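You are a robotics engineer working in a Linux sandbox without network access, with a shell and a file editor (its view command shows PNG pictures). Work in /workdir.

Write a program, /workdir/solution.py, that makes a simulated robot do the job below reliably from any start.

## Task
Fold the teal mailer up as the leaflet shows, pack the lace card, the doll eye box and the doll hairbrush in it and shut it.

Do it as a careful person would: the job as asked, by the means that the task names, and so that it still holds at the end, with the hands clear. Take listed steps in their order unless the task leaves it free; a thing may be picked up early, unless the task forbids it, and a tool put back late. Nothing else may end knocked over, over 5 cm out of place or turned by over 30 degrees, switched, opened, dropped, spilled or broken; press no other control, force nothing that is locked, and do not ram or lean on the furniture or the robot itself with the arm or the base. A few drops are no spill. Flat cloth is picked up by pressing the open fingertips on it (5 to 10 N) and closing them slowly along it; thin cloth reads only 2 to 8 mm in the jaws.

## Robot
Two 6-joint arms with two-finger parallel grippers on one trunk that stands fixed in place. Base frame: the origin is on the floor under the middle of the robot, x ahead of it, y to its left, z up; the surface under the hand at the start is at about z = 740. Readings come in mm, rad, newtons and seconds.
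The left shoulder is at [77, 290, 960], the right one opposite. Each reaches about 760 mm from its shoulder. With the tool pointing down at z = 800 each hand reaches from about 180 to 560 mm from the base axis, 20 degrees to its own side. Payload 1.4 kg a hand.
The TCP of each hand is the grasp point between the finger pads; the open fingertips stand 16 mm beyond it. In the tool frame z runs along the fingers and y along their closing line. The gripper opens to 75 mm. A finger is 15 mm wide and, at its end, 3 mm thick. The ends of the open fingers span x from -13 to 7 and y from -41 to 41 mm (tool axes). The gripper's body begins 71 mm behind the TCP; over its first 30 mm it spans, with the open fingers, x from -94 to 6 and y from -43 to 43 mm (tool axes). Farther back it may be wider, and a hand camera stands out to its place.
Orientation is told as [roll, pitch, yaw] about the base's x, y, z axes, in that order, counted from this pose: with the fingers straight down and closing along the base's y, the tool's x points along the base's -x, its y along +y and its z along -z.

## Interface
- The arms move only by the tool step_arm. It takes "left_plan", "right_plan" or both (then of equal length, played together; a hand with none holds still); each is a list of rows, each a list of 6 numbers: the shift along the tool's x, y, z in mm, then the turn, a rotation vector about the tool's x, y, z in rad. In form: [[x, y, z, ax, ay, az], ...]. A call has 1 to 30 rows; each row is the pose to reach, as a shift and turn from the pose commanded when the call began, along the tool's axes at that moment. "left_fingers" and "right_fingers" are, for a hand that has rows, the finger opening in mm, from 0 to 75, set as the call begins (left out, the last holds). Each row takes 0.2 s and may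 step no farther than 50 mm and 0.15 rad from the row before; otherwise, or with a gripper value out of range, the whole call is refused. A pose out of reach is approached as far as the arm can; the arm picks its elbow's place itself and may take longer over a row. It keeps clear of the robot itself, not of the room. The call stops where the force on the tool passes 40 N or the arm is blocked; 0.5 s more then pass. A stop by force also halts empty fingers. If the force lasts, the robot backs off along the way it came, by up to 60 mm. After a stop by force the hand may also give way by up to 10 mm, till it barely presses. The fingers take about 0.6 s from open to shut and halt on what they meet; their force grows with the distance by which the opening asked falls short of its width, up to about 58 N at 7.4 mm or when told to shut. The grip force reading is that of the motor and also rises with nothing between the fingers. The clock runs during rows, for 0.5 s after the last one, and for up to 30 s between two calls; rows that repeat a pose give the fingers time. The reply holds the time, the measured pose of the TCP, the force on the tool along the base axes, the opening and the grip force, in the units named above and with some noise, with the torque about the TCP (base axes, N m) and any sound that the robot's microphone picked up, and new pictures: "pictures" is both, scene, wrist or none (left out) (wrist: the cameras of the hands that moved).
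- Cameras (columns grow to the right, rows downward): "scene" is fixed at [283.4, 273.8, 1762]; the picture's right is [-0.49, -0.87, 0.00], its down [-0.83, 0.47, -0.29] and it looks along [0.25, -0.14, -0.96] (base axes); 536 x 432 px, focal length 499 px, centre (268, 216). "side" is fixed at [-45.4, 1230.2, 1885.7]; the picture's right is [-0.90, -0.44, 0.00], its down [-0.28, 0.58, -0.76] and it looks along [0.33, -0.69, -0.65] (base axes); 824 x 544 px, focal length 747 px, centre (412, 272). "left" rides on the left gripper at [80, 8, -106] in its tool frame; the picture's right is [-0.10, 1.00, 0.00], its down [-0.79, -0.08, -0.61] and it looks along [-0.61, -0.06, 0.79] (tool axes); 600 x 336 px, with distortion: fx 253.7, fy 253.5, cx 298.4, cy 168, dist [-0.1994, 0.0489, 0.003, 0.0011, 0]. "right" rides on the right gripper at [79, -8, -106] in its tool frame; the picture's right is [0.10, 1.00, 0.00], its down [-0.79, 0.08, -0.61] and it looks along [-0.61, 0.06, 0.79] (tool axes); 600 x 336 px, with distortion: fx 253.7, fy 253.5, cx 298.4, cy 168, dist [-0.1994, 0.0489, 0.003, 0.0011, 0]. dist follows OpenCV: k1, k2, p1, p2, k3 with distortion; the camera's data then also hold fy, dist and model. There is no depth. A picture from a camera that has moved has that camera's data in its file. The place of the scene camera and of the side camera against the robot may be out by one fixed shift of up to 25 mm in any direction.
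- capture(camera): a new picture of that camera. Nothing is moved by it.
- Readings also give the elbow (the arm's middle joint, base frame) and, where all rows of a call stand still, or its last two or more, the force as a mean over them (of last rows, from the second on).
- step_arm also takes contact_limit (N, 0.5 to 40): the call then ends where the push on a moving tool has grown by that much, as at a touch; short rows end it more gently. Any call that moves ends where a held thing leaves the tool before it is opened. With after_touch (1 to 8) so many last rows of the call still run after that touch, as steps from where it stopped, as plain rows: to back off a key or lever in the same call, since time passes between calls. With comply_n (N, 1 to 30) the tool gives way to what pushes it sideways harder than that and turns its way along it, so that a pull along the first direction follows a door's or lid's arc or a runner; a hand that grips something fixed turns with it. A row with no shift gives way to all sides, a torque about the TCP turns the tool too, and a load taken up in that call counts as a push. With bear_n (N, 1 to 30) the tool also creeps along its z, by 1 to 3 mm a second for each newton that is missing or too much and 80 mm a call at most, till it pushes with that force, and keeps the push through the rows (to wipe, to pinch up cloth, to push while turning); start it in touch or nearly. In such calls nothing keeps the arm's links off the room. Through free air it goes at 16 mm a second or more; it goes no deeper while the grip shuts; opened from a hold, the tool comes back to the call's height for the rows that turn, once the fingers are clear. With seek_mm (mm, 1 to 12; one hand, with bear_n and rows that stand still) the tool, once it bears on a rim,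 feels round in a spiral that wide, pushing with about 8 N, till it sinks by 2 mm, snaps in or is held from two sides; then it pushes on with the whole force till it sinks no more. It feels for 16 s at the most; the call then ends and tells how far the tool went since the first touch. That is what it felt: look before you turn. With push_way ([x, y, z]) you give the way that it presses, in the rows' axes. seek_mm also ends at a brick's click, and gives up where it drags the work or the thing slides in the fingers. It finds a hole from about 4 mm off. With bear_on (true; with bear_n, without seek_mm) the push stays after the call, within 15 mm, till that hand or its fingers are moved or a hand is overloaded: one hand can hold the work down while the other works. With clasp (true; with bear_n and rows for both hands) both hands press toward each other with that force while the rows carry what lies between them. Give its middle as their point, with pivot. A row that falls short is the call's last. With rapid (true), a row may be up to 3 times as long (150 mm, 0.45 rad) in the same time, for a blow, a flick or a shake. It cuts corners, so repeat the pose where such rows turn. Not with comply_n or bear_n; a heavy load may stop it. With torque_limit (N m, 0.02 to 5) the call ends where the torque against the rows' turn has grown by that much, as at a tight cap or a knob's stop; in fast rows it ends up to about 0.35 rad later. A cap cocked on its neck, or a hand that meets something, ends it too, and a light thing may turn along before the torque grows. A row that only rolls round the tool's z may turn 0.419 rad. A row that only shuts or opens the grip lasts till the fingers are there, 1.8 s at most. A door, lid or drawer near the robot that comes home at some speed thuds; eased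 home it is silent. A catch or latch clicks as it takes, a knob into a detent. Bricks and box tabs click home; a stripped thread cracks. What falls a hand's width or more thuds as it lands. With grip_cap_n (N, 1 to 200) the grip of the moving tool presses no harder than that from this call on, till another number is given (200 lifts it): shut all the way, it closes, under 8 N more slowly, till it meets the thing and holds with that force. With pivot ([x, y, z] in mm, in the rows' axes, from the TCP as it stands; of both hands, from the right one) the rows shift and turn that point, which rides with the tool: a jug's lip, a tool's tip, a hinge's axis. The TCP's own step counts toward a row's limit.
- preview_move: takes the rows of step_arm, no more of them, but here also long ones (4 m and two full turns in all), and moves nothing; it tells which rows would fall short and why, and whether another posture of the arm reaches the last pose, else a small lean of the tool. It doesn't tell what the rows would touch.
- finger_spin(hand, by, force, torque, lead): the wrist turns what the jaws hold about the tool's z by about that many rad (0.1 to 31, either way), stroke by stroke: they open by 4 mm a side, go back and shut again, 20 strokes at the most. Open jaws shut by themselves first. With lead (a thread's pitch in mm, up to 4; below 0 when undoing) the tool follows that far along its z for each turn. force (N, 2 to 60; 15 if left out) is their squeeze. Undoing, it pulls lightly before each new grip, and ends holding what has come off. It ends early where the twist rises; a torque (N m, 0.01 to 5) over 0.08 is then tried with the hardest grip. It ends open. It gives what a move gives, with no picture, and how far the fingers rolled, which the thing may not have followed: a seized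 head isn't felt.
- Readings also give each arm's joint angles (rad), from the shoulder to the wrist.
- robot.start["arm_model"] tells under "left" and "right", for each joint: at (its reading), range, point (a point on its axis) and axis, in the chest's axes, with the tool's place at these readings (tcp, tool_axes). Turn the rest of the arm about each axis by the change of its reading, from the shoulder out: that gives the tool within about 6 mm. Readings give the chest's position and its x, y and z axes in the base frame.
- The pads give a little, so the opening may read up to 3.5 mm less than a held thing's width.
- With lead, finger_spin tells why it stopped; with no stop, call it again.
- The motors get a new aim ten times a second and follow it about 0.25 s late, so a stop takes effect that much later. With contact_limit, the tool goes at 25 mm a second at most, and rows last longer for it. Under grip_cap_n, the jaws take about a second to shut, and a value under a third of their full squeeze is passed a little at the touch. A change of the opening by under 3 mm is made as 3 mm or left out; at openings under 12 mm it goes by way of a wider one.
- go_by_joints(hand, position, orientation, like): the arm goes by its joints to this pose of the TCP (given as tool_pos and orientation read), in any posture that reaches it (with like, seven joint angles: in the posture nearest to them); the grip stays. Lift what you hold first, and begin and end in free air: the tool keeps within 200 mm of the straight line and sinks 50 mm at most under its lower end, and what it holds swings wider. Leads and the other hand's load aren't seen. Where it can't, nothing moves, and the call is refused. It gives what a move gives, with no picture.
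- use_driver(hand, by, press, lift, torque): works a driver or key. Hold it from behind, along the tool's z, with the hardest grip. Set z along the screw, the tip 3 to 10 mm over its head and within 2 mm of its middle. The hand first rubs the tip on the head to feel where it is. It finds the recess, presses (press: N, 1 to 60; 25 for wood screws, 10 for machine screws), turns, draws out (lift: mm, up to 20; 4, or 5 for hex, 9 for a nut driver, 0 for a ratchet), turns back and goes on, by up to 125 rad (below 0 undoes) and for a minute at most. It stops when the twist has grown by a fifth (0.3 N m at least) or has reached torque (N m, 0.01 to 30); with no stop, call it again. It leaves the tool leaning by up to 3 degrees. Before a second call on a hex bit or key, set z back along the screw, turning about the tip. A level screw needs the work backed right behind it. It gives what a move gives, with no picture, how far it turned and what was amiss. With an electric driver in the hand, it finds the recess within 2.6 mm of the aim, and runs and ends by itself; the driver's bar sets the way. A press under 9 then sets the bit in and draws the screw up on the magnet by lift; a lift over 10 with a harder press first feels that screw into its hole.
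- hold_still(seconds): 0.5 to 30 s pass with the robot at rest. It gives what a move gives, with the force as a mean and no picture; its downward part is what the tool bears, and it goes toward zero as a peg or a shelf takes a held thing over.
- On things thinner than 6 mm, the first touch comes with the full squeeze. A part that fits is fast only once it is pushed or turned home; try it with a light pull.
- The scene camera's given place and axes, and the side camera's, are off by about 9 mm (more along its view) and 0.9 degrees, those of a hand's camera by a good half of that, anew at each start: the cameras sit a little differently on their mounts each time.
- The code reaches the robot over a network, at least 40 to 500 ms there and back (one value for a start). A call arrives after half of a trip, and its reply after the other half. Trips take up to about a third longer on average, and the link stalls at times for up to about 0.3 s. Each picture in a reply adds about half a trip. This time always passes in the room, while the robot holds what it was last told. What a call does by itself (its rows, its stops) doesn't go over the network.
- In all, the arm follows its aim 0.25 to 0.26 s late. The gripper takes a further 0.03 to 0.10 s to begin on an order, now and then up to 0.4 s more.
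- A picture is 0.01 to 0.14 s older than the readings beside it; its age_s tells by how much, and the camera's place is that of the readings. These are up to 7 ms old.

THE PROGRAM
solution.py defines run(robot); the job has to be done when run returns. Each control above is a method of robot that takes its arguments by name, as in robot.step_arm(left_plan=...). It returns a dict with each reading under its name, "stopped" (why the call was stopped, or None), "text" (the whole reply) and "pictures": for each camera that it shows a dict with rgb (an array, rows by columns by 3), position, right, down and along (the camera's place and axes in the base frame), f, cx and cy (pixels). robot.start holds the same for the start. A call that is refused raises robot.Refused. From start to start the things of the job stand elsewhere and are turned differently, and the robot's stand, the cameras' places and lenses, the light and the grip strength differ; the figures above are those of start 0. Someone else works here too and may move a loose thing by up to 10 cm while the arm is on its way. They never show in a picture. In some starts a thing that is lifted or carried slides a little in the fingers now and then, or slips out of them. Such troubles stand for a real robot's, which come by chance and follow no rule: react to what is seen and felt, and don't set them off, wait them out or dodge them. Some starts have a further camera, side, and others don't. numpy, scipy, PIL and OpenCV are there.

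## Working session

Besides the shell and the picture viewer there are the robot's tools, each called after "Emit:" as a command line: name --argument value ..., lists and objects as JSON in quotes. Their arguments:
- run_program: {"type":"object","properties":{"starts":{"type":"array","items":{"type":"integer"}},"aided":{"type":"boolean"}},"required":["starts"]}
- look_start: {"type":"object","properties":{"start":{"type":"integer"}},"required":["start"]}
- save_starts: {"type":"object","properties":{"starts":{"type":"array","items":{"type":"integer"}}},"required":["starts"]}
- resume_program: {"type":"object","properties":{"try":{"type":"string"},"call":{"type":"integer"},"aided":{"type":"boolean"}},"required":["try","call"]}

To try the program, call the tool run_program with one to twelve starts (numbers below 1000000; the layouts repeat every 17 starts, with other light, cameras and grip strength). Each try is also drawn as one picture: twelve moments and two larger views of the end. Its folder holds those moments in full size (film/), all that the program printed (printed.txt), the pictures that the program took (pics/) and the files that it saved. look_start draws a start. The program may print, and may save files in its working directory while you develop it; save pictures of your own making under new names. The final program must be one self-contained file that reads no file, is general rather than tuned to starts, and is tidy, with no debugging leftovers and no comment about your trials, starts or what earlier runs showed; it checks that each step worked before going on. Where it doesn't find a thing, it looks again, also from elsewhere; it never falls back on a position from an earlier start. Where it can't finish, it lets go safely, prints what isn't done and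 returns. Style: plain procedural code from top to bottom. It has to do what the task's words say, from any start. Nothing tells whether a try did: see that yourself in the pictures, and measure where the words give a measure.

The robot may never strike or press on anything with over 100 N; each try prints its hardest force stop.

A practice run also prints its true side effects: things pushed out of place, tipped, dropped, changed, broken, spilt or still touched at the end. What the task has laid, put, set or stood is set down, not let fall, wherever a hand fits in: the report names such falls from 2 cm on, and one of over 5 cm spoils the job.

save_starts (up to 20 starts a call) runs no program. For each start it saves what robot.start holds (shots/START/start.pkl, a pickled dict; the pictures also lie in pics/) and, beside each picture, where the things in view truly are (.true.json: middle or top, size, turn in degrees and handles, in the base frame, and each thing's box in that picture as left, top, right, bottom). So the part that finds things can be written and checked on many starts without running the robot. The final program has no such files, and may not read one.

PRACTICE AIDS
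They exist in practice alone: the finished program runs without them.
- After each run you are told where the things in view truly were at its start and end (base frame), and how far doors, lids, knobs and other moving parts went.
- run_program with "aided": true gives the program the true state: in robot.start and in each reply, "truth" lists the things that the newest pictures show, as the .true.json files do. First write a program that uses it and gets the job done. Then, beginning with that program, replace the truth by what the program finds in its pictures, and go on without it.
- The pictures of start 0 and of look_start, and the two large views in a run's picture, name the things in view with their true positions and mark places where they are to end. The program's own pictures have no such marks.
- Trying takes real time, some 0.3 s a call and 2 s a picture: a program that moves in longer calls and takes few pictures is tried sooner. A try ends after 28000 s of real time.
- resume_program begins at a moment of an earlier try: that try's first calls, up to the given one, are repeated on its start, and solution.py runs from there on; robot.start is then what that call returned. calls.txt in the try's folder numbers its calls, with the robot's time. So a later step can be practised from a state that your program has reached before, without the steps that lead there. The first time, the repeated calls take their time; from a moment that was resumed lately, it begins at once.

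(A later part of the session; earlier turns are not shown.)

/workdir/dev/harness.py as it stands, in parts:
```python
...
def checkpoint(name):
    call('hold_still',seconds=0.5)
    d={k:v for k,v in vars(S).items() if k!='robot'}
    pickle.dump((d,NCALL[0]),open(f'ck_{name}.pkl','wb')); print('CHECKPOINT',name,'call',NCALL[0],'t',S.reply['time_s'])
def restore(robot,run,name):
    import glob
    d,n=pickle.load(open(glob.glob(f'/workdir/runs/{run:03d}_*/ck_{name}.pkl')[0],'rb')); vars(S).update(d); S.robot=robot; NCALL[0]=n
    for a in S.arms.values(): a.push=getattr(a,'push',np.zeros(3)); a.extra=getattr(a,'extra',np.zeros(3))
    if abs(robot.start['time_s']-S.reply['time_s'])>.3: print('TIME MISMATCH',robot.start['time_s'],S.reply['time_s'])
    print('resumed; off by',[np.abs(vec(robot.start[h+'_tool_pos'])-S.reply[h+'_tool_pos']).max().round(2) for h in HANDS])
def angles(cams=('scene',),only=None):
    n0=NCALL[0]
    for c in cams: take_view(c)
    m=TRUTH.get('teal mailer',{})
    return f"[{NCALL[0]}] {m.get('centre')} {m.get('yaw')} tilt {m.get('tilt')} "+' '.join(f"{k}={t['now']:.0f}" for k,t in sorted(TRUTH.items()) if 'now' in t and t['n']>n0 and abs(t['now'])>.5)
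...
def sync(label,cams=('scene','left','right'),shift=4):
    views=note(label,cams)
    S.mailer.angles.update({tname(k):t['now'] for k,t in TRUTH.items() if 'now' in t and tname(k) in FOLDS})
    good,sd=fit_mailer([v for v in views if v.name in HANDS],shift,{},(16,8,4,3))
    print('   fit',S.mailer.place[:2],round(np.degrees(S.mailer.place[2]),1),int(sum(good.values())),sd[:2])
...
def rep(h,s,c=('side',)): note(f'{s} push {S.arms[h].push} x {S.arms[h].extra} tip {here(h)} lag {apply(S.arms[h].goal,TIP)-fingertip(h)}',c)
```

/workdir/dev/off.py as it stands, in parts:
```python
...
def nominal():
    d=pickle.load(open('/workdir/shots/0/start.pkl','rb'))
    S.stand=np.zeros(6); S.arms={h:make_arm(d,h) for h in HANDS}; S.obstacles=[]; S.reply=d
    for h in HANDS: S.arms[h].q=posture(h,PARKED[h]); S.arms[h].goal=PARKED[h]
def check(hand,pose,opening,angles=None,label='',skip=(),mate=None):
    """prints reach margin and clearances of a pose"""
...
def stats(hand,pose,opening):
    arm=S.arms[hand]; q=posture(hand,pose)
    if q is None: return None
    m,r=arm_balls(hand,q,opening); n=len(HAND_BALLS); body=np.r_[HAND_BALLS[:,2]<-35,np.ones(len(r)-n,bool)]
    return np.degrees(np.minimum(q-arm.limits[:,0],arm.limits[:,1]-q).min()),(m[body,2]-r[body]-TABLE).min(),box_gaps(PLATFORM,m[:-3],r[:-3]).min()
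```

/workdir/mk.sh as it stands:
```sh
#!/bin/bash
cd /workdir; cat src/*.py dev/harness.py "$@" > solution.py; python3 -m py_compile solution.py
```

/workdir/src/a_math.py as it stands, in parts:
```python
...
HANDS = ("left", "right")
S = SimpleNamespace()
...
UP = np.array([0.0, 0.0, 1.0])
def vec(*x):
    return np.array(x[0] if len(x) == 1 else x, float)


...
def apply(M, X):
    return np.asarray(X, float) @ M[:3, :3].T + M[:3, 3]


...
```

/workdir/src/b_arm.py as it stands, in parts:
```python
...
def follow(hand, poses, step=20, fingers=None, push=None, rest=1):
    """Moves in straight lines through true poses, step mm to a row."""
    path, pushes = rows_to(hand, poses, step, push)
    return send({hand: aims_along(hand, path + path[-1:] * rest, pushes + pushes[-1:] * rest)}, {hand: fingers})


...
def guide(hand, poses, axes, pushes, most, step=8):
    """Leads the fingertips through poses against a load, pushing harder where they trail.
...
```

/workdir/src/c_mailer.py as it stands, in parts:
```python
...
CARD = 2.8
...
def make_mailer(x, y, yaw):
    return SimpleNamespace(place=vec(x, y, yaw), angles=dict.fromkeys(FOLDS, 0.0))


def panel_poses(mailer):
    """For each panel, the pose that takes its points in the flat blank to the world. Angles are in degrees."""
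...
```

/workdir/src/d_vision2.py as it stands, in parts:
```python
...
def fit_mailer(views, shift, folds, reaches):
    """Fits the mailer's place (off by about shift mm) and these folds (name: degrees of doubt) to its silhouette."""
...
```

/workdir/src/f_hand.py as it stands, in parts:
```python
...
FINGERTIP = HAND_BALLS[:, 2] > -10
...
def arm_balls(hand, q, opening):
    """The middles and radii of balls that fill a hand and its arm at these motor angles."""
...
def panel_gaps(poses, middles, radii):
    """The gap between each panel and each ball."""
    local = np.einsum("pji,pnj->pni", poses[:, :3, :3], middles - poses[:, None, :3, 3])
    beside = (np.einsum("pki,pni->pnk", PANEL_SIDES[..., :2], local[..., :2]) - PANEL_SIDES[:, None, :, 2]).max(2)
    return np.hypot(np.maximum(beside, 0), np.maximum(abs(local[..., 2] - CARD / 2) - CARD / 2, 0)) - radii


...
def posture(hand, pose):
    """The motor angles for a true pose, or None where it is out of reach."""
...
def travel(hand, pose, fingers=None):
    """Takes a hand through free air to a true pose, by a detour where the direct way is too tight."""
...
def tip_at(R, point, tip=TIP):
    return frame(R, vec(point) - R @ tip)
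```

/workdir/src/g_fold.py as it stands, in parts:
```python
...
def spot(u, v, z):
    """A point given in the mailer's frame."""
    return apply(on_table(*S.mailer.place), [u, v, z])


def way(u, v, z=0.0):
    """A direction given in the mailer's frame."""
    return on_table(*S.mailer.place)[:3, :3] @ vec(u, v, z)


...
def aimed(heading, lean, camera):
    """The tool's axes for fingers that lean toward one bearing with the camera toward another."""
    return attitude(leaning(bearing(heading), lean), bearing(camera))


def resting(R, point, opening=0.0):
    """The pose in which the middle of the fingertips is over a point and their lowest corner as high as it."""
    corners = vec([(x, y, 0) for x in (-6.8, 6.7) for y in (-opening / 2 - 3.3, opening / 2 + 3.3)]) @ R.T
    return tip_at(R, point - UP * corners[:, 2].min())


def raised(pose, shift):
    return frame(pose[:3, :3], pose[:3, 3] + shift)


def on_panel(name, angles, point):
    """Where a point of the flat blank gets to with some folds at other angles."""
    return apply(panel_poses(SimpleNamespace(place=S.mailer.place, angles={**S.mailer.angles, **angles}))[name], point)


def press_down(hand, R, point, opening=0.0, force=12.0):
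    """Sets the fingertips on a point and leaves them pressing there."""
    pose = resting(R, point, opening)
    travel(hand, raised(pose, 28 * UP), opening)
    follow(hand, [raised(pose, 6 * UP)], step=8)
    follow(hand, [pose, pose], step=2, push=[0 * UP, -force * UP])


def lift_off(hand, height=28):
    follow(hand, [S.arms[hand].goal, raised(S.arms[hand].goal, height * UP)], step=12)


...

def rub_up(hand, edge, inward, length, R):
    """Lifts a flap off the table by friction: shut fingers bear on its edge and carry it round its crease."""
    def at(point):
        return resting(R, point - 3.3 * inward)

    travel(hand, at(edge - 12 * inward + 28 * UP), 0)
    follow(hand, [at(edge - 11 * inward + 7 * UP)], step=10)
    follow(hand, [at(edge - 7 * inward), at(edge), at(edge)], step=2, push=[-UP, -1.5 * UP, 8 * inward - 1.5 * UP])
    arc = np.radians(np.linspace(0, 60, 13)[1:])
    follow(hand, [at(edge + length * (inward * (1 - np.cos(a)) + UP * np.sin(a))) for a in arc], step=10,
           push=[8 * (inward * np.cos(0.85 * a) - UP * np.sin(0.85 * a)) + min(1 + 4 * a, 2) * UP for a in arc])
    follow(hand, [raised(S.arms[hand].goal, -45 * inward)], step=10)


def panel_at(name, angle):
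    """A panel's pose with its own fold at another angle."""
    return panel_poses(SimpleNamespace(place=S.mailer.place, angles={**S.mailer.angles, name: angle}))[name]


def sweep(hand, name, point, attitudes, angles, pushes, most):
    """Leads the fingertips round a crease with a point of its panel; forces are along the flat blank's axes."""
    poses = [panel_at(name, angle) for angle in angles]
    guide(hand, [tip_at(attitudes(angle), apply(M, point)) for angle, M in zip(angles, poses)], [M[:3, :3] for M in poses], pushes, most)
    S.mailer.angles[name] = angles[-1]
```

Emit:
resume_program --try "020_start5" --call 158 --aided true

```text
start 5: the program ran to its end; ended at 272 s after 48 calls; force stops 0; side effects: none; picture: runs/022_start5/film.png
truly, at the start (base frame, mm): teal mailer middle [386.0, 19.0, 741.0], turned -92.0 degrees; lace card middle [515.0, -240.0, 748.0], turned 31.0 degrees; teal mailer inside top [390.0, 19.0, 743.0], turned -92.0 degrees; doll eye box middle [673.0, -175.0, 748.0], turned -64.0 degrees; doll hairbrush middle [595.0, -211.0, 748.0], turned -94.0 degrees; teal mailer front wall middle [288.0, 23.0, 741.0], turned to 0.0 degrees (shut 90.0, open 0.0); teal mailer left front ear middle [293.0, 145.0, 741.0], turned to -0.0 degrees (shut 90.0, open 0.0); teal mailer right front ear middle [285.0, -100.0, 741.0], turned to -0.0 degrees (shut 90.0, open 0.0); teal mailer left outer wall middle [391.0, 154.0, 741.0], turned to 0.0 degrees (shut 90.0, open 0.0); teal mailer right outer wall middle [381.0, -116.0, 741.0], turned to -0.0 degrees (shut 90.0, open 0.0); teal mailer left wall top middle [392.0, 194.0, 741.0], turned to 0.0 degrees (shut 90.0, open 0.0); pinned hair strip middle [335.0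, -358.0, 756.0], turned 180.0 degrees; teal mailer back wall middle [484.0, 15.0, 741.0], turned to -0.0 degrees (shut 90.0, open 0.0); pinned hair strip middle [335.0, -646.0, 756.0], turned 0.0 degrees; teal mailer right wall top middle [379.0, -156.0, 741.0], turned to 0.0 degrees (shut 90.0, open 0.0); teal mailer left inner wall middle [393.0, 233.0, 741.0], turned to 0.0 degrees (shut 90.0, open 0.0)
truly, at the end (base frame, mm): teal mailer middle [359.0, 61.0, 773.0], turned -104.0 degrees; lace card middle [515.0, -240.0, 748.0], turned 31.0 degrees; teal mailer inside top [363.0, 60.0, 772.0], turned -104.0 degrees; doll eye box middle [673.0, -175.0, 748.0], turned -64.0 degrees; doll hairbrush middle [595.0, -211.0, 748.0], turned -94.0 degrees; teal mailer right outer wall middle [325.0, -69.0, 773.0], turned to 0.0 degrees (shut 90.0, open 0.0); teal mailer right wall top middle [315.0, -108.0, 773.0], turned to -0.0 degrees (shut 90.0, open 0.0); teal mailer left inner wall middle [412.0, 269.0, 773.0], turned to -0.0 degrees (shut 90.0, open 0.0); teal mailer right front ear middle [247.0, -37.0, 821.0], turned to 0.0 degrees (shut 90.0, open 0.0); teal mailer right inner wall middle [305.0, -146.0, 773.0], turned to 0.0 degrees (shut 90.0, open 0.0); teal mailer left wall top middle [403.0, 231.0, 773.0], turned to 0.0 degrees (shut 90.0, open 0.0); teal mailer right back ear middle [414.0, -80.0, 742.0], turned to 0.1 degrees (shut 90.0, open 0.0); teal mailer left outer wall middle [393.0, 192.0, 773.0], turned to 0.0 degrees (shut 90.0, open 0.0); teal mailer left back ear middle [473.0, 151.0, 761.0], turned to 42.6 degrees (shut 90.0, open 0.0); teal mailer front wall middle [277.0, 82.0, 821.0], turned to 0.2 degrees (shut 90.0, open 0.0); teal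 mailer back wall middle [446.0, 39.0, 742.0], turned to 30.2 degrees (shut 90.0, open 0.0)
truly, parts that move: teal mailer front wall turns from 90 (shut) to 0 (open) degrees: 0 at the start, 0 to 0.2 on the way, 0.2 at the end; teal mailer left front ear turns from 90 (shut) to 0 (open) degrees: -0 at the start, -0 to 0.1 on the way, 0.1 at the end; teal mailer right front ear turns from 90 (shut) to 0 (open) degrees: -0 at the start, -0 to -0 on the way, 0 at the end; teal mailer left outer wall turns from 90 (shut) to 0 (open) degrees: 0 at the start, 0 to 0 on the way, 0 at the end; teal mailer right outer wall turns from 90 (shut) to 0 (open) degrees: -0 at the start, -0 to 0.2 on the way, 0 at the end; teal mailer left wall top turns from 90 (shut) to 0 (open) degrees: 0 at the start, 0 to 0 on the way, 0 at the end; teal mailer back wall turns from 90 (shut) to 0 (open) degrees: -0 at the start, -0 to 55.1 on the way, 30.2 at the end; teal mailer right wall top turns from 90 (shut) to 0 (open) degrees: 0 at the start, 0 to 0 on the way, -0 at the end
resumed; off by [np.float64(0.1), np.float64(0.1)]
under push [0. 0. 0.] x [0. 0. 0.] tip [125.   90.2  12.1] lag [-10.5 -11.9   1.9] [161] [356.0, 85.0, 741.0] -14 t0 back=31 LBear=18 Lwing=27 F [ 3  4 -3] [-2 -3 15]
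50 push [-1.5 -0.5  1.6] x [ 0.7 -0.6 -1.3] tip [98.6 77.9 36.3] lag [2.8 0.  2.7] [167] [356.0, 85.0, 741.0] -14 t0 back=43 LBear=41 Lwing=27 F [ 5  2 -4] [-3 -2 15]
90 push [-2.9 -1.1  0.8] x [ 0.8 -0.9 -4.1] tip [60.7 74.4 56.6] lag [ 7.3  3.3 -0.7] [174] [356.0, 85.0, 741.0] -14 t0 back=41 LBear=91 Lwing=27 F [ 4  1 -1] [-2 -2 14]
120 push [-0.1 -0.  -0.1] x [-0.5  0.  -5.8] tip [38.3 76.9 54.9] lag [ 1.5  1.  -3.1] [180] [356.0, 85.0, 741.0] -14 t0 back=36 LBear=86 Lwing=27 F [ 0  0 -2] [-2 -3 14]
CHECKPOINT b120 call 181 t 250.2
anchor push [ 2.6 -0.  -4.8] x [-0.5 -0.4 -5.1] tip [45.2 81.3 54.4] lag [-5.5 -3.1 -2.6] [183] [356.0, 85.0, 741.0] -14 t0 back=30 LBear=81 Lwing=27 F [-5  0  8] [-3 -2 14]
alone push [ 2.6 -0.  -4.8] x [-0.5 -0.4 -5.1] tip [51.8 89.7 35.1] lag [-12.4 -11.3  16.7] [186] [350.0, 64.0, 742.0] -14 t0 back=31 LBear=46 Lwing=27 F [-2 -1  2] [ 1  4 -2]
144 push [ 1.3 -0.9 -0.9] x [ 1.  -0.8 -7.1] tip [23.8 79.4 36.4] lag [-2.7 -1.3  2.2] [191] [350.0, 64.0, 742.0] -14 t0 back=31 LBear=46 F [ 3  2 -3] [ 1  4 -1]
164 push [-0.4 -0.2  0. ] x [ 0.8 -0.1 -7. ] tip [ 8.3 76.7 22.5] lag [2.6 1.2 0.1] [196] [350.0, 64.0, 742.0] -14 t0 back=31 LBear=46 F [ 1  0 -3] [ 0  3 -2]
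170 push [-0.8  0.4  0.2] x [ 0.5  0.3 -7.3] tip [ 4.4 77.8 14.9] lag [4.5 0.  2.3] [200] [350.0, 64.0, 742.0] -14 t0 LBear=46 F [1 0 1] [ 1  3 -2]
free [205] [359.0, 61.0, 773.0] -14 t30 back=30 LBear=43 F [-1 -1  0] [ 0  2 -1]
   fit [355.4  96.2] -1.3 6 [5.2 8.3]
CHECKPOINT back call 206 t 271.9
real 27 cpu 1
```

```bash
cd /workdir; cat > tmp/h1.py <<'E'
exec(open('/workdir/dev/off.py').read())
nominal(); S.mailer=make_mailer(368,100,0); S.mailer.angles['left wing']=30
idx=[2,3,4,6,7,12,13]
def att(a): return aimed(-72,np.interp(a,(30,45,90,110,130,150,170),(68,72,76,76,70,56,48)),180)
LB={}
for a in range(40,170,5):
    S.mailer.angles['back']=a; LB[a]=(vec(list(panel_poses(S.mailer).values())),arm_balls('left',posture('left',tip_at(att(a),on_panel('back',{},(151,72,-5)))),0))
for u,v in((-15,45),(-15,20),(-25,30)):
  res=[]
  for hd in range(0,100,15):
    for lean in(15,25,32,38):
      for cam in (hd,hd+180):
        R=aimed(hd,lean,cam); pose=resting(R,spot(u,v,CARD),75); st=stats('right',pose,75)
        if st is None or st[0]<8 or st[1]<6 or st[2]<30: continue
        q=posture('right',pose); m,r=arm_balls('right',q,75)
        for a in range(40,170,5):
            g=panel_gaps(LB[a][0],m,r)[idx].min(); lm,lr=LB[a][1]; g2=(cdist(m,lm)-r[:,None]-lr).min()
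            if g<4 or g2<10: break
        res.append((a,hd,lean,cam,np.round(st),int(g),int(g2)))
  res.sort(key=lambda r:-r[0]); print(u,v); [print(r) for r in res[:6]]
for a in range(40,170,15):
    S.mailer.angles['back']=a; check('left',tip_at(att(a),on_panel('back',{},(151,72,-5))),0,label=str(a),skip=('lid','back'))
E
python3 tmp/h1.py
```

```text
-15 45
(110, 0, 38, 180, array([54., 32., 36.]), 2, 15)
(110, 15, 38, 195, array([61., 32., 40.]), -3, 24)
(105, 0, 32, 180, array([51., 47., 38.]), 2, 11)
(105, 15, 32, 195, array([63., 47., 43.]), -2, 18)
(105, 30, 38, 210, array([69., 32., 55.]), -2, 42)
(100, 0, 25, 180, array([43., 51., 46.]), 1, 3)
-15 20
(115, 0, 38, 180, array([55., 32., 36.]), -4, 24)
(110, 0, 32, 180, array([57., 47., 38.]), -3, 18)
(110, 15, 38, 195, array([61., 32., 40.]), -3, 35)
(105, 0, 25, 180, array([49., 51., 46.]), -4, 10)
(105, 15, 32, 195, array([66., 47., 43.]), -2, 29)
(105, 30, 38, 210, array([70., 32., 55.]), -2, 52)
-25 30
(115, 15, 38, 195, array([61., 32., 31.]), -5, 33)
(110, 0, 25, 180, array([47., 51., 36.]), -7, 9)
(110, 15, 32, 195, array([65., 47., 33.]), -3, 28)
(110, 30, 38, 210, array([69., 32., 45.]), -3, 51)
(105, 15, 25, 195, array([56., 51., 41.]), -4, 20)
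(105, 30, 32, 210, array([69., 47., 47.]), -1, 45)
40 q [-6 53 99 -4 22 26] lim 20 table 43 plat 207 mate 533 left wing -9 left back ear 9 
55 q [ -7  49 105  -8  20  28] lim 18 table 56 plat 191 mate 533 left wing -9 left back ear 12 
70 q [ -7  45 112 -12  19  29] lim 16 table 65 plat 170 mate 533 left wing -8 left back ear 15 
85 q [ -8  42 119 -16  17  31] lim 15 table 70 plat 148 mate 533 left wing -5 left back ear 18 
100 q [ -9  40 125 -19  17  30] lim 14 table 69 plat 124 mate 533 left wing -3 left back ear 19 
115 q [ -9  37 130 -18  18  26] lim 15 table 67 plat 102 mate 532 left wing -2 left back ear 21 
130 q [ -9  35 133 -13  22  19] lim 19 table 64 plat 82 mate 531 left wing 1 left back ear 24 
145 q [ -6  30 135  -5  32  13] lim 30 table 66 plat 67 mate 527 left wing 8 left back ear 27 
160 q [ -3  28 137  -5  40  12] lim 37 table 50 plat 58 mate 524 left wing 14 left back ear 27 
```

```bash
cd /workdir; cat > dev/e9.py <<'E'
def main(robot):
    restore(robot,18,'wing'); h='left'
    R=aimed(-75,60,180)
    travel(h,tip_at(R,spot(178,165,30)),0)
    follow(h,[tip_at(R,spot(178,160,6))],step=8)
    follow(h,[tip_at(R,spot(180,125,5)),tip_at(R,spot(182,98,5))],step=6,push=way(0,-1)); rep(h,'in')
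    A=(2,4,7,10,14,18,23,28,34,40,47,54,61,68,75,82,89,96,103)
    sweep(h,'back',(182,96,5),lambda a:R,A,[(0,-1,min(1.5+a/20,3)) for a in A],(2,2,4)); rep(h,'up',('side','left'))
    def att(a): return aimed(-72,np.interp(a,(30,45,90,110,130,150,170),(68,72,76,76,70,56,48)),180)
    follow(h,[tip_at(R,on_panel('back',{'back':a},(182,98,5))) for a in range(96,30,-8)],step=12)
    sync('free',('scene','left','side'))
    checkpoint('b45')
    pt=(151,72,-5)
    follow(h,[tip_at(att(35),on_panel('back',{'back':30},(165,95,-5))),tip_at(att(35),on_panel('back',{'back':32},pt))],step=8); rep(h,'under')
    for A in ((40,47,54),(61,68,75,82,90),(98,106,114,120)):
        sweep(h,'back',pt,att,A,[(0,0,np.clip((a-40)/10,0,4)) for a in A],(2,2,6)); rep(h,A[-1],('side','scene'))
    checkpoint('b120')
    sweep(h,'back',pt,att,(120,),(-4,0,4),(1,2,6)); rep(h,'anchor')
    follow('right',[S.arms['right'].goal,raised(S.arms['right'].goal,way(-15,-25,8)),raised(S.arms['right'].goal,way(-15,-230,50))],step=25); rep(h,'alone',('side','scene'))
    for A in ((128,136,144),(152,158,164),(168,170)):
        sweep(h,'back',pt,att,A,[(-4*(170-a)/50,0,5) for a in A],(1,2,8)); rep(h,A[-1],('side','scene'))
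    A=(160,145,130,115,100,85,70)
    follow(h,[tip_at(att(a),on_panel('back',{'back':a},pt)) for a in A],step=12,push=[-UP*f for f in(5,3,2,1,0,0,0)])
    follow(h,[raised(S.arms[h].goal,way(10,100,0))],step=20); sync('free',('scene','side','left'),10)
    checkpoint('back')
E
./mk.sh dev/e9.py
```

```text
(no output)
```

Emit:
resume_program --try "018_start5" --call 119 --aided true

```text
start 5: the program ran to its end; ended at 269 s after 76 calls; force stops 0; side effects: none; picture: runs/023_start5/film.png
truly, at the start (base frame, mm): teal mailer middle [386.0, 19.0, 741.0], turned -92.0 degrees; lace card middle [515.0, -240.0, 748.0], turned 31.0 degrees; teal mailer inside top [390.0, 19.0, 743.0], turned -92.0 degrees; doll eye box middle [673.0, -175.0, 748.0], turned -64.0 degrees; doll hairbrush middle [595.0, -211.0, 748.0], turned -94.0 degrees; teal mailer front wall middle [288.0, 23.0, 741.0], turned to 0.0 degrees (shut 90.0, open 0.0); teal mailer left front ear middle [293.0, 145.0, 741.0], turned to -0.0 degrees (shut 90.0, open 0.0); teal mailer right front ear middle [285.0, -100.0, 741.0], turned to -0.0 degrees (shut 90.0, open 0.0); teal mailer left outer wall middle [391.0, 154.0, 741.0], turned to 0.0 degrees (shut 90.0, open 0.0); teal mailer right outer wall middle [381.0, -116.0, 741.0], turned to -0.0 degrees (shut 90.0, open 0.0); teal mailer left wall top middle [392.0, 194.0, 741.0], turned to 0.0 degrees (shut 90.0, open 0.0); pinned hair strip middle [335.0, -358.0, 756.0], turned 180.0 degrees; teal mailer back wall middle [484.0, 15.0, 741.0], turned to -0.0 degrees (shut 90.0, open 0.0); pinned hair strip middle [335.0, -646.0, 756.0], turned 0.0 degrees; teal mailer right wall top middle [379.0, -156.0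, 741.0], turned to 0.0 degrees (shut 90.0, open 0.0); teal mailer left inner wall middle [393.0, 233.0, 741.0], turned to 0.0 degrees (shut 90.0, open 0.0)
truly, at the end (base frame, mm): teal mailer middle [353.0, 96.0, 741.0], turned -83.0 degrees; lace card middle [515.0, -240.0, 748.0], turned 31.0 degrees; teal mailer inside top [357.0, 97.0, 743.0], turned -83.0 degrees; doll eye box middle [673.0, -175.0, 748.0], turned -64.0 degrees; doll hairbrush middle [595.0, -211.0, 748.0], turned -94.0 degrees; teal mailer right wall top middle [375.0, -77.0, 742.0], turned to 0.2 degrees (shut 90.0, open 0.0); teal mailer right front ear middle [272.0, -38.0, 742.0], turned to -0.0 degrees (shut 90.0, open 0.0); teal mailer right outer wall middle [370.0, -38.0, 742.0], turned to 0.0 degrees (shut 90.0, open 0.0); teal mailer right inner wall middle [380.0, -116.0, 742.0], turned to 0.1 degrees (shut 90.0, open 0.0); teal mailer left back ear middle [407.0, 227.0, 776.0], turned to -6.5 degrees (shut 90.0, open 0.0); teal mailer left lid wing middle [415.0, 216.0, 875.0], turned to 27.0 degrees (shut 90.0, open 0.0); teal mailer right back ear middle [438.0, -16.0, 776.0], turned to -6.5 degrees (shut 90.0, open 0.0); teal mailer right lid wing middle [455.0, -6.0, 872.0], turned to 0.1 degrees (shut 90.0, open 0.0); teal mailer left wall top middle [331.0, 270.0, 742.0], turned to 0.0 degrees (shut 90.0, open 0.0); teal mailer left outer wall middle [336.0, 230.0, 741.0], turned to 0.0 degrees (shut 90.0, open 0.0); teal mailer left inner wall middle [326.0, 309.0, 742.0], turned to -0.0 degrees (shut 90.0, open 0.0)
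truly, parts that move: teal mailer front wall turns from 90 (shut) to 0 (open) degrees: 0 at the start, 0 to 0.1 on the way, 0.1 at the end; teal mailer left front ear turns from 90 (shut) to 0 (open) degrees: -0 at the start, -0 to -0 on the way, 0 at the end; teal mailer right front ear turns from 90 (shut) to 0 (open) degrees: -0 at the start, -0 to -0 on the way, -0 at the end; teal mailer left outer wall turns from 90 (shut) to 0 (open) degrees: 0 at the start, 0 to 0.4 on the way, 0 at the end; teal mailer right outer wall turns from 90 (shut) to 0 (open) degrees: -0 at the start, -0.6 to 0.2 on the way, 0 at the end; teal mailer left wall top turns from 90 (shut) to 0 (open) degrees: 0 at the start, 0 to 0 on the way, 0 at the end; teal mailer back wall turns from 90 (shut) to 0 (open) degrees: -0 at the start, -0 to 145.4 on the way, 80.4 at the end; teal mailer right wall top turns from 90 (shut) to 0 (open) degrees: 0 at the start, -0.1 to 0.2 on the way, 0.2 at the end
resumed; off by [np.float64(0.1), np.float64(0.1)]
in push [-0. -1.  0.] x [0. 0. 0.] tip [179.7  97.2   3.3] lag [2.3 0.8 1.7] [123] [370.0, 98.0, 741.0] -1 t0 Lwing=42 F [ 4  2 -1] [-2  0 13]
up push [-1.6 -1.7 -0.2] x [-0.2 -0.3 -1.6] tip [ 28.1  92.1 121.2] lag [ 2.8  3.8 -3.2] [144] [369.0, 96.0, 741.0] -2 t0 back=106 Lwing=31 lid=5 F [5 2 0] [-2 -1 14]
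free [148] [369.0, 96.0, 741.0] -2 t0 back=45 Lwing=28 F [-6 -1  2] [-1 -1 13]
   fit [366.6  99.9] -1.9 108 [0.8 0.7]
CHECKPOINT b45 call 149 t 229.3
under push [0. 0. 0.] x [-0.2 -0.3 -1.6] tip [141.   74.8  42.9] lag [-0.3 -2.8  0.5] [151] [369.0, 96.0, 741.0] -2 t0 back=43 Lwing=35 F [ 3  2 -3] [-1 -1 14]
54 push [-0.5 -0.3  1.1] x [ 1.  -0.5 -0.1] tip [119.1  73.6  64.9] lag [ 0.1 -1.6  5.2] [156] [369.0, 96.0, 741.0] -2 t0 back=58 Lwing=38 lid=-2 F [ 5  1 -1] [-2  0 12]
90 push [-1.8 -1.7  1.2] x [ 0.9 -1.8 -2.7] tip [65.3 71.4 93.5] lag [ 2.6  0.5 -2.6] [163] [369.0, 96.0, 741.0] -2 t0 back=96 Lwing=28 F [ 5  1 -4] [-2  0 13]
120 push [-1.5 -0.7  0.3] x [ 1. -1. -3.] tip [21.3 72.5 81.9] lag [ 0.9 -0.6  0.2] [169] [369.0, 96.0, 741.0] -2 t0 back=124 Lwing=27 lid=2 F [ 2 -2 -2] [-2  0 15]
CHECKPOINT b120 call 170 t 246.6
anchor push [ 0.7 -1.  -3.1] x [ 1.  -0.8 -2.5] tip [27.4 73.1 81. ] lag [-5.1 -0.9  1.1] [172] [369.0, 96.0, 741.0] -2 t0 back=120 Lwing=27 lid=2 F [0 2 4] [-1  0 14]
alone push [ 0.7 -1.  -3.1] x [ 1.  -0.8 -2.5] tip [27.6 73.4 80.9] lag [-5.4 -1.2  1.3] [175] [369.0, 96.0, 741.0] -2 t0 back=120 Lwing=27 lid=2 F [-1  2  2] [ 1  4 -3]
144 push [-0.5 -1.1 -2.5] x [ 1.  -1.5 -1.5] tip [ 2.2 74.2 66.2] lag [-9.4 -1.8 -7. ] [180] [365.0, 97.0, 742.0] 0 t0 back=134 Lwing=27 lid=-4 F [4 2 2] [ 0  2 -2]
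164 push [-2.6 -1.3 -7.1] x [ 1.  -1.2  4.7] tip [-5.5 69.8 48. ] lag [-17.2   2.8 -15.7] [185] [361.0, 97.0, 741.0] 3 t0 back=141 LBear=-9 Lwing=27 lid=-12 RBear=-9 F [ 4  4 14] [ 0  2 -2]
170 push [ -3.2  -1.1 -12. ] x [ 1.  -1.3  8. ] tip [-9.8 69.5 42.1] lag [-15.6   3.  -18.8] [189] [361.0, 97.0, 741.0] 3 t0 back=145 LBear=-19 Lwing=27 lid=-19 RBear=-19 F [ 6  7 18] [-1  1 -2]
free [194] [353.0, 96.0, 741.0] 7 t0 LBear=-6 Lwing=27 RBear=-6 F [-3 -4  2] [-1  2 -2]
   fit [351.8  99.8] 1.3 5 [ 1.3 10. ]
CHECKPOINT back call 195 t 268.9
real 55 cpu 1
```

```bash
cd /workdir
python3 - <<'E'
s=open('dev/harness.py').read()
s=s.replace("""    good,sd=fit_mailer([v for v in views if v.name in HANDS],shift,{},(16,8,4,3))""","""    m=TRUTH['teal mailer']; S.mailer.place=vec(m['centre'][0]-2.5,m['centre'][1]+4,np.radians(m['yaw']+90))
    good,sd=fit_mailer([v for v in views if v.name in HANDS],1.5,{},(8,4,3))""")
open('dev/harness.py','w').write(s)
s=open('src/g_fold.py').read()
a=s.index('def rub_up'); b=s.index('def panel_at')
s=s[:a]+s[b:]+'''

def rub_up(hand, edge, inward, length, R, degrees):
    """Lifts a flap off the table by friction: shut fingers bear on its edge and carry it round its crease."""
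    def at(point):
        return resting(R, point - 3.3 * inward)

    travel(hand, at(edge - 11 * inward + 28 * UP), 0)
    follow(hand, [at(edge - 10 * inward + 7 * UP)], step=10)
    follow(hand, [at(edge - 7 * inward), at(edge), at(edge)], step=2, push=[-UP, -1.5 * UP, 8 * inward - 1.5 * UP])
    arc = np.radians(np.linspace(0, degrees, 13)[1:])
    follow(hand, [at(edge + length * (inward * (1 - np.cos(a)) + UP * np.sin(a))) for a in arc], step=10,
           push=[np.interp(a, (0.4, 1), (8, 4)) * (inward * np.cos(0.85 * a) - UP * np.sin(0.85 * a)) + min(1 + 4 * a, 2) * UP for a in arc])
'''
open('src/g_fold.py','w').write(s)
E
cat > src/h_walls.py <<'E'
# ---------------------------------------------------------------- the front and back walls

def lift_back_wall():
    R = aimed(-75, 60, 180)
    travel("left", tip_at(R, spot(178, 165, 30)), 0)
    follow("left", [tip_at(R, spot(178, 160, 6))], step=8)
    follow("left", [tip_at(R, spot(180, 125, 5)), tip_at(R, spot(182, 98, 5))], step=6, push=way(0, -1))
    angles = (2, 4, 7, 10, 14, 18, 23, 28, 34, 40, 47, 54, 61, 68, 75, 82, 89, 96, 103)
    sweep("left", "back", (182, 96, 5), lambda a: R, angles, [(0, -1, np.interp(a, (0, 20, 100), (1.5, 2.5, 1.5))) for a in angles], (2, 2, 4))
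    follow("left", [tip_at(R, apply(panel_at("back", a), (182, 98, 5))) for a in range(96, 30, -8)], step=12)
    S.mailer.angles["back"] = 45


def bend_back_wall():
    def attitude_at(angle):
        return aimed(-72, np.interp(angle, (30, 45, 90, 110, 130, 150), (68, 72, 76, 76, 68, 56)), 180)

    def pose_at(angle, point):
        return tip_at(attitude_at(angle), apply(panel_at("back", angle), point))

    point = (146, 72, -6)
    follow("left", [pose_at(30, (165, 95, -5)), pose_at(32, point)], step=8)
    angles = range(40, 121, 8)
    sweep("left", "back", point, attitude_at, angles, [(0, 0, min((a - 40) / 20, 1.6)) for a in angles], (1, 2, 4))
    sweep("left", "back", point, attitude_at, [120], (-2.5, 0, 2), (0.5, 1, 4)); rep('left',120)
    held = S.arms["right"].goal
    follow("right", [held, raised(held, way(-15, -25, 8)), raised(held, way(-15, -230, 50))], step=25)
    for A,P in (([128, 134], [(-2.5, 0, 2.5), (-2.5, 0, 3)]),([140,144],[(-3, 0, 5), (-4, 0, 7)]),([148],[(-5,0,9)]),([150],[(-6,0,11)])):
        sweep("left", "back", point, attitude_at, A, P, (0.5, 1, 2)); rep('left',A[-1],('side','scene'))
    S.arms["left"].extra = np.zeros(3)
    sweep("left", "back", point, attitude_at, [138, 128, 116, 104, 92], [(-2.5, 0, 3), (-2, 0, 1.3), (-1.5, 0, 1), (-1, 0, 0.5), (0, 0, 0)], (0.5, 0.5, 0.5))
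    follow("left", [pose_at(65, point), raised(pose_at(65, point), way(10, 100, 0))], step=15)
    S.mailer.angles["back"] = 80


def fold_front_wall():
    R = aimed(0, 0, 90)
    rub_up("left", spot(-133.8, 55, 0), way(1, 0), 72, R, 50); rep('left','rubbed')
    follow("left", [tip_at(R, spot(-95, 55, 53)), tip_at(R, spot(-72, 55, 55))], step=6, push=way(1.5, 0, -0.5)); rep('left','up')
    point = (-116, 55, -4)
    for A,P in (([95,105,115,125],[(0,0,2.5)]*4),([132,138],[(0,0,3.5),(0,0,5)]),([143],[(0,0,8)]),([148],[(0,0,11)]),([150],[(0,0,14)])):
        sweep("left", "front", point, lambda a: R, A, P, (1, 1, 2)); rep('left',A[-1],('side','scene'))
    follow("left", [tip_at(R, apply(panel_at("front", a), point)) for a in range(135, 64, -10)], step=10)
    follow("left", [tip_at(R, spot(-100, 55, 95))], step=15)
    S.mailer.angles["front"] = 80
E
cat > tmp/h1.py <<'E'
exec(open('/workdir/dev/off.py').read())
nominal(); S.mailer=make_mailer(362,100,0); S.mailer.angles.update({'left wing':28,'back':80,'lid':-4})
for cam in(90,270):
  R=aimed(0,0,cam); LB=[]
  for a in(0,50,90,125,150):
    S.mailer.angles['front']=a; p=tip_at(R,on_panel('front',{},(-145 if a==0 else -116,55,0 if a==0 else -4))); q=check('left',p,0,label=f'{cam} {a}',skip=('front',)); LB.append((vec(list(panel_poses(S.mailer).values())),arm_balls('left',q,0)))
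  res=[]
  for u,v in((25,50),(25,20),(25,-10),(15,-30),(30,-50)):
   for op in(0,75):
    for hd in range(45,136,15):
     for lean in(15,25,38,50,57):
      for c in ((hd,hd+180) if op else range(0,360,45)):
        pose=resting(aimed(hd,lean,c),spot(u,v,CARD),op); st=stats('right',pose,op)
        if st is None or st[0]<8 or st[1]<8 or st[2]<30: continue
        m,r=arm_balls('right',posture('right',pose),op)
        g=min(panel_gaps(P,m,r)[[1,2,3,4,5,6,7,11,12,13]].min() for P,_ in LB); g2=min((cdist(m,lm)-r[:,None]-lr).min() for _,(lm,lr) in LB)
        res.append((int(min(g,g2-5)),u,v,op,hd,lean,c,np.round(st),int(g),int(g2)))
    res.sort(key=lambda r:-r[0]); [print(r) for r in res[:2]]; res=[]
E
python3 tmp/h1.py
```

```text
90 0 q [ 50  19 141  19  90 -40] lim 34 table 27 plat 19 mate 348 left front ear 40 left outer 80 
90 50 q [ 43  16 131  32  90 -47] lim 43 table 67 plat 64 mate 368 left front ear 32 right front ear 68 
90 90 q [ 39  18 123  37  90 -51] lim 50 table 83 plat 98 mate 389 left front ear 30 right front ear 60 
90 125 q [ 35  24 117  38  90 -55] lim 49 table 76 plat 130 mate 408 left front ear 35 tuck 53 
90 150 q [ 33  29 114  36  90 -57] lim 51 table 60 plat 147 mate 418 tuck 31 lid 32 
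(-16, 25, 50, 0, 75, 50, 180, array([ 60.,  28., 102.]), -16, -1)
(-16, 25, 50, 0, 75, 57, 180, array([ 56.,  21., 101.]), -16, 3)
(-27, 25, 50, 75, 120, 38, 120, array([ 17.,  10., 138.]), -27, -5)
(-38, 25, 50, 75, 120, 25, 120, array([ 15.,  32., 135.]), -38, -23)
(-15, 25, 20, 0, 45, 57, 180, array([42., 21., 73.]), -15, -10)
(-15, 25, 20, 0, 60, 50, 180, array([58., 29., 84.]), -13, -10)
(-27, 25, 20, 75, 120, 38, 120, array([ 20.,  10., 155.]), -27, -7)
(-28, 25, 20, 75, 120, 15, 120, array([ 15.,  41., 151.]), -21, -23)
(-12, 25, -10, 0, 60, 38, 180, array([66., 39., 91.]), -10, -7)
(-13, 25, -10, 0, 60, 50, 180, array([55., 29., 84.]), -13, 10)
(-13, 25, -10, 75, 135, 38, 135, array([ 15.,  10., 126.]), -13, -7)
(-26, 25, -10, 75, 90, 38, 270, array([ 61.,  32., 179.]), -10, -21)
(-2, 15, -30, 0, 105, 50, 315, array([ 19.,  19., 151.]), -2, 7)
(-5, 15, -30, 0, 60, 38, 180, array([64., 39., 81.]), -5, 10)
(-15, 15, -30, 75, 135, 38, 135, array([ 23.,  10., 147.]), -15, -7)
(-25, 15, -30, 75, 90, 38, 270, array([ 61.,  32., 169.]), -5, -20)
(-1, 30, -50, 0, 105, 50, 315, array([ 15.,  19., 166.]), -1, 27)
(-3, 30, -50, 0, 90, 50, 315, array([ 21.,  31., 140.]), -3, 28)
(-10, 30, -50, 75, 90, 38, 270, array([ 59.,  32., 184.]), -10, -5)
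(-12, 30, -50, 75, 135, 38, 135, array([ 19.,  10., 148.]), -12, 1)
270 0 UNREACHABLE [217.  154.3 756. ] [  0.   0. -10.]Traceback (most recent call last):
  File "/workdir/tmp/h1.py", line 6, in <module>
    S.mailer.angles['front']=a; p=tip_at(R,on_panel('front',{},(-145 if a==0 else -116,55,0 if a==0 else -4))); q=check('left',p,0,label=f'{cam} {a}',skip=('front',)); LB.append((vec(list(panel_poses(S.mailer).values())),arm_balls('left',q,0)))
                                                                                                                                                                                                                             ~~~~~~~~~^^^^^^^^^^^^
  File "/workdir/src/f_hand.py", line 36, in arm_balls
    M, axes, points = forward(arm, link_angles(arm.errors, q, 0, weight_torques(arm, q)))
                                                                 ~~~~~~~~~~~~~~^^^^^^^^
  File "/workdir/src/b_arm.py", line 60, in weight_torques
    M, axes, points = forward(arm, q)
                      ~~~~~~~^^^^^^^^
  File "/workdir/src/b_arm.py", line 40, in forward
    R = turn(arm.axes[i] * (q[i] - arm.at[i]))
                            ~^^^
TypeError: 'NoneType' object is not subscriptable
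```

```bash
cd /workdir; cat > tmp/h1.py <<'E'
exec(open('/workdir/dev/off.py').read())
nominal(); S.mailer=make_mailer(380,100,0)
idx=[1,2,3,4,5,6,7,11,12,13]
def search(LB,spots,idx,n=3):
  for u,v in spots:
    res=[]
    for hd in range(30,121,15):
     for lean in(25,38,50,57):
      for c in range(0,360,30):
        pose=resting(aimed(hd,lean,c),spot(u,v,CARD)); st=stats('right',pose,0)
        if st is None or st[0]<15 or st[1]<12 or st[2]<35: continue
        m,r=arm_balls('right',posture('right',pose),0); keep=np.r_[~FINGERTIP,np.ones(len(r)-len(FINGERTIP),bool)]
        g=min(panel_gaps(P,m[keep],r[keep])[idx].min() for P,_ in LB); g2=min((cdist(m,lm)-r[:,None]-lr).min() for _,(lm,lr) in LB)
        res.append((int(min(g,g2-5)),u,v,hd,lean,c,np.round(st),int(g),int(g2)))
    res.sort(key=lambda r:-r[0]); [print(r) for r in res[:n]]
R=aimed(0,0,90); LB=[]
for a in(0,50,90,125,150):
    S.mailer.angles['front']=a; p=tip_at(R,on_panel('front',{},(-145 if a==0 else -116,55,0 if a==0 else -4))); q=check('left',p,0,label=f'{a}',skip=('front',)); LB.append((vec(list(panel_poses(S.mailer).values())),arm_balls('left',q,0)))
search(LB,((30,50),(40,50),(30,35)),[1,5,11])
S.mailer.angles.update({'left wing':28,'front':80})
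def att(a): return aimed(-72,np.interp(a,(30,45,90,110,130,150),(68,72,76,76,68,56)),180)
for top in (112,120):
  LB=[]
  for a in(60,100,top):
    S.mailer.angles['back']=a; LB.append((vec(list(panel_poses(S.mailer).values())),arm_balls('left',posture('left',tip_at(att(a),on_panel('back',{},(146,72,-6)))),0)))
  print(top); search(LB,((-15,60),(-25,60)),idx)
for a in(130,150):
    S.mailer.angles['back']=a; check('left',tip_at(att(a),on_panel('back',{},(146,72,-6))),0,skip=('lid','back','left wing'))
E
python3 tmp/h1.py
```

```text
0 q [ 47  21 138  20  90 -43] lim 36 table 27 plat 37 mate 359 left front ear 40 left outer 80 
50 q [ 41  19 128  33  90 -49] lim 47 table 67 plat 82 mate 380 left front ear 32 right front ear 68 
90 q [ 37  21 120  39  90 -53] lim 49 table 83 plat 116 mate 399 left front ear 30 right front ear 60 
125 q [ 33  26 113  40  90 -57] lim 48 table 76 plat 148 mate 416 left front ear 35 right front ear 71 
150 q [ 32  31 110  38  90 -58] lim 49 table 60 plat 165 mate 428 left front ear 41 floor 57 
(0, 30, 50, 105, 50, 180, array([ 42.,  22., 138.]), 17, 4)
(-2, 30, 50, 75, 50, 180, array([ 61.,  28., 125.]), -1, 2)
(-5, 30, 50, 105, 50, 210, array([ 43.,  28., 138.]), -5, 5)
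(0, 40, 50, 105, 50, 180, array([ 40.,  22., 132.]), 17, 4)
(-3, 40, 50, 90, 50, 180, array([ 50.,  27., 159.]), -3, 8)
(-5, 40, 50, 90, 50, 210, array([ 51.,  29., 163.]), -5, 7)
(13, 30, 35, 105, 50, 180, array([ 42.,  22., 146.]), 17, 18)
(-2, 30, 35, 75, 50, 180, array([ 61.,  28., 125.]), -1, 2)
(-5, 30, 35, 105, 50, 210, array([ 42.,  28., 147.]), -5, 17)
112
(1, -15, 60, 45, 25, 270, array([ 58.,  48., 128.]), 1, 22)
(0, -15, 60, 30, 25, 270, array([ 54.,  47., 115.]), 0, 11)
(-3, -15, 60, 30, 38, 240, array([63., 42., 99.]), -3, 19)
(4, -25, 60, 45, 25, 270, array([ 60.,  48., 118.]), 4, 22)
(-1, -25, 60, 30, 25, 270, array([ 55.,  47., 106.]), -1, 11)
(-2, -25, 60, 60, 38, 270, array([ 69.,  42., 104.]), -2, 48)
120
(-3, -15, 60, 45, 38, 270, array([66., 40., 92.]), -3, 37)
(-8, -15, 60, 30, 38, 270, array([62., 39., 79.]), -8, 22)
(-8, -15, 60, 45, 25, 330, array([31., 41., 88.]), -8, 30)
(-8, -25, 60, 45, 25, 330, array([32., 41., 78.]), -8, 30)
(-9, -25, 60, 30, 25, 300, array([58., 45., 86.]), -9, 7)
(-9, -25, 60, 30, 25, 330, array([34., 38., 72.]), -9, 22)
 q [ -8  36 129  -9  24  19] lim 21 table 65 plat 98 mate 530 left back ear 21 left front ear 41 
 q [ -5  31 132  -3  36  13] lim 33 table 60 plat 81 mate 526 left back ear 25 left front ear 38 
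```

```bash
cd /workdir; python3 - <<'E'
s=open('src/h_walls.py').read()
a=s.index('def fold_front_wall')
s=s[:a]+'''def fold_front_wall():
    def attitude_at(angle):
        return aimed(-90, np.interp(angle, (90, 125), (0, 25)), 90)

    R = attitude_at(0)
    press_down("right", aimed(105, 50, 180), spot(32, 42, CARD), force=12)
    rub_up("left", spot(-133.8, 48, 0), way(1, 0), 72, R, 50); rep('left','rubbed')
    follow("left", [tip_at(R, spot(-95, 48, 53)), tip_at(R, spot(-72, 48, 55))], step=6, push=way(1.5, 0, -0.5)); rep('left','up')
    point = (-116, 48, -4)
    for A,P in (([95,105,115,125],[(0,0,2.5)]*4),([132,138],[(0,0,3.5),(0,0,5)]),([143],[(0,0,8)]),([148],[(0,0,11)]),([150],[(0,0,14)])):
        sweep("left", "front", point, attitude_at, A, P, (1, 1, 2)); rep('left',A[-1],('side','scene'))
    follow("left", [tip_at(attitude_at(a), apply(panel_at("front", a), point)) for a in range(135, 64, -10)], step=10)
    follow("left", [tip_at(R, spot(-100, 48, 95))], step=15)
    S.mailer.angles["front"] = 80
    lift_off("right")


def fold_back_wall():
    press_down("right", aimed(35, 35, 215), spot(198, -60, CARD), force=12)
    rub_up("left", spot(198, 149.9, 0), way(0, -1), 63, aimed(0, 18, 180), 60)
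    follow("left", [raised(S.arms["left"].goal, way(0, 45))], step=10); sync('wing',('scene','left'))
    lift_off("right")
    press_down("right", aimed(45, 25, 270), spot(-22, 60, CARD), force=13)
    lift_back_wall(); sync('lifted',('scene','side','left'))
    checkpoint('b45')
    bend_back_wall()
'''
s=s.replace("angles = range(40, 121, 8)","angles = range(40, 113, 8)").replace("attitude_at, [120], (-2.5, 0, 2)","attitude_at, [114], (-2.5, 0, 1.8)")
s=s.replace("([128, 134], [(-2.5, 0, 2.5), (-2.5, 0, 3)])","([122, 129, 135], [(-2.5, 0, 2), (-2.5, 0, 2.5), (-2.5, 0, 3)])")
s=s.replace("raised(held, way(-15, -25, 8)), raised(held, way(-15, -230, 50))","raised(held, way(0, -25, 8)), raised(held, way(10, -260, 25))")
open('src/h_walls.py','w').write(s)
E
cat > dev/e9.py <<'E'
def main(robot):
    restore(robot,12,'placed')
    fold_front_wall(); sync('front',('scene','side','left'))
    checkpoint('front')
    fold_back_wall(); sync('back',('scene','side','left'))
    checkpoint('back')
E
./mk.sh dev/e9.py
```

```text
(no output)
```

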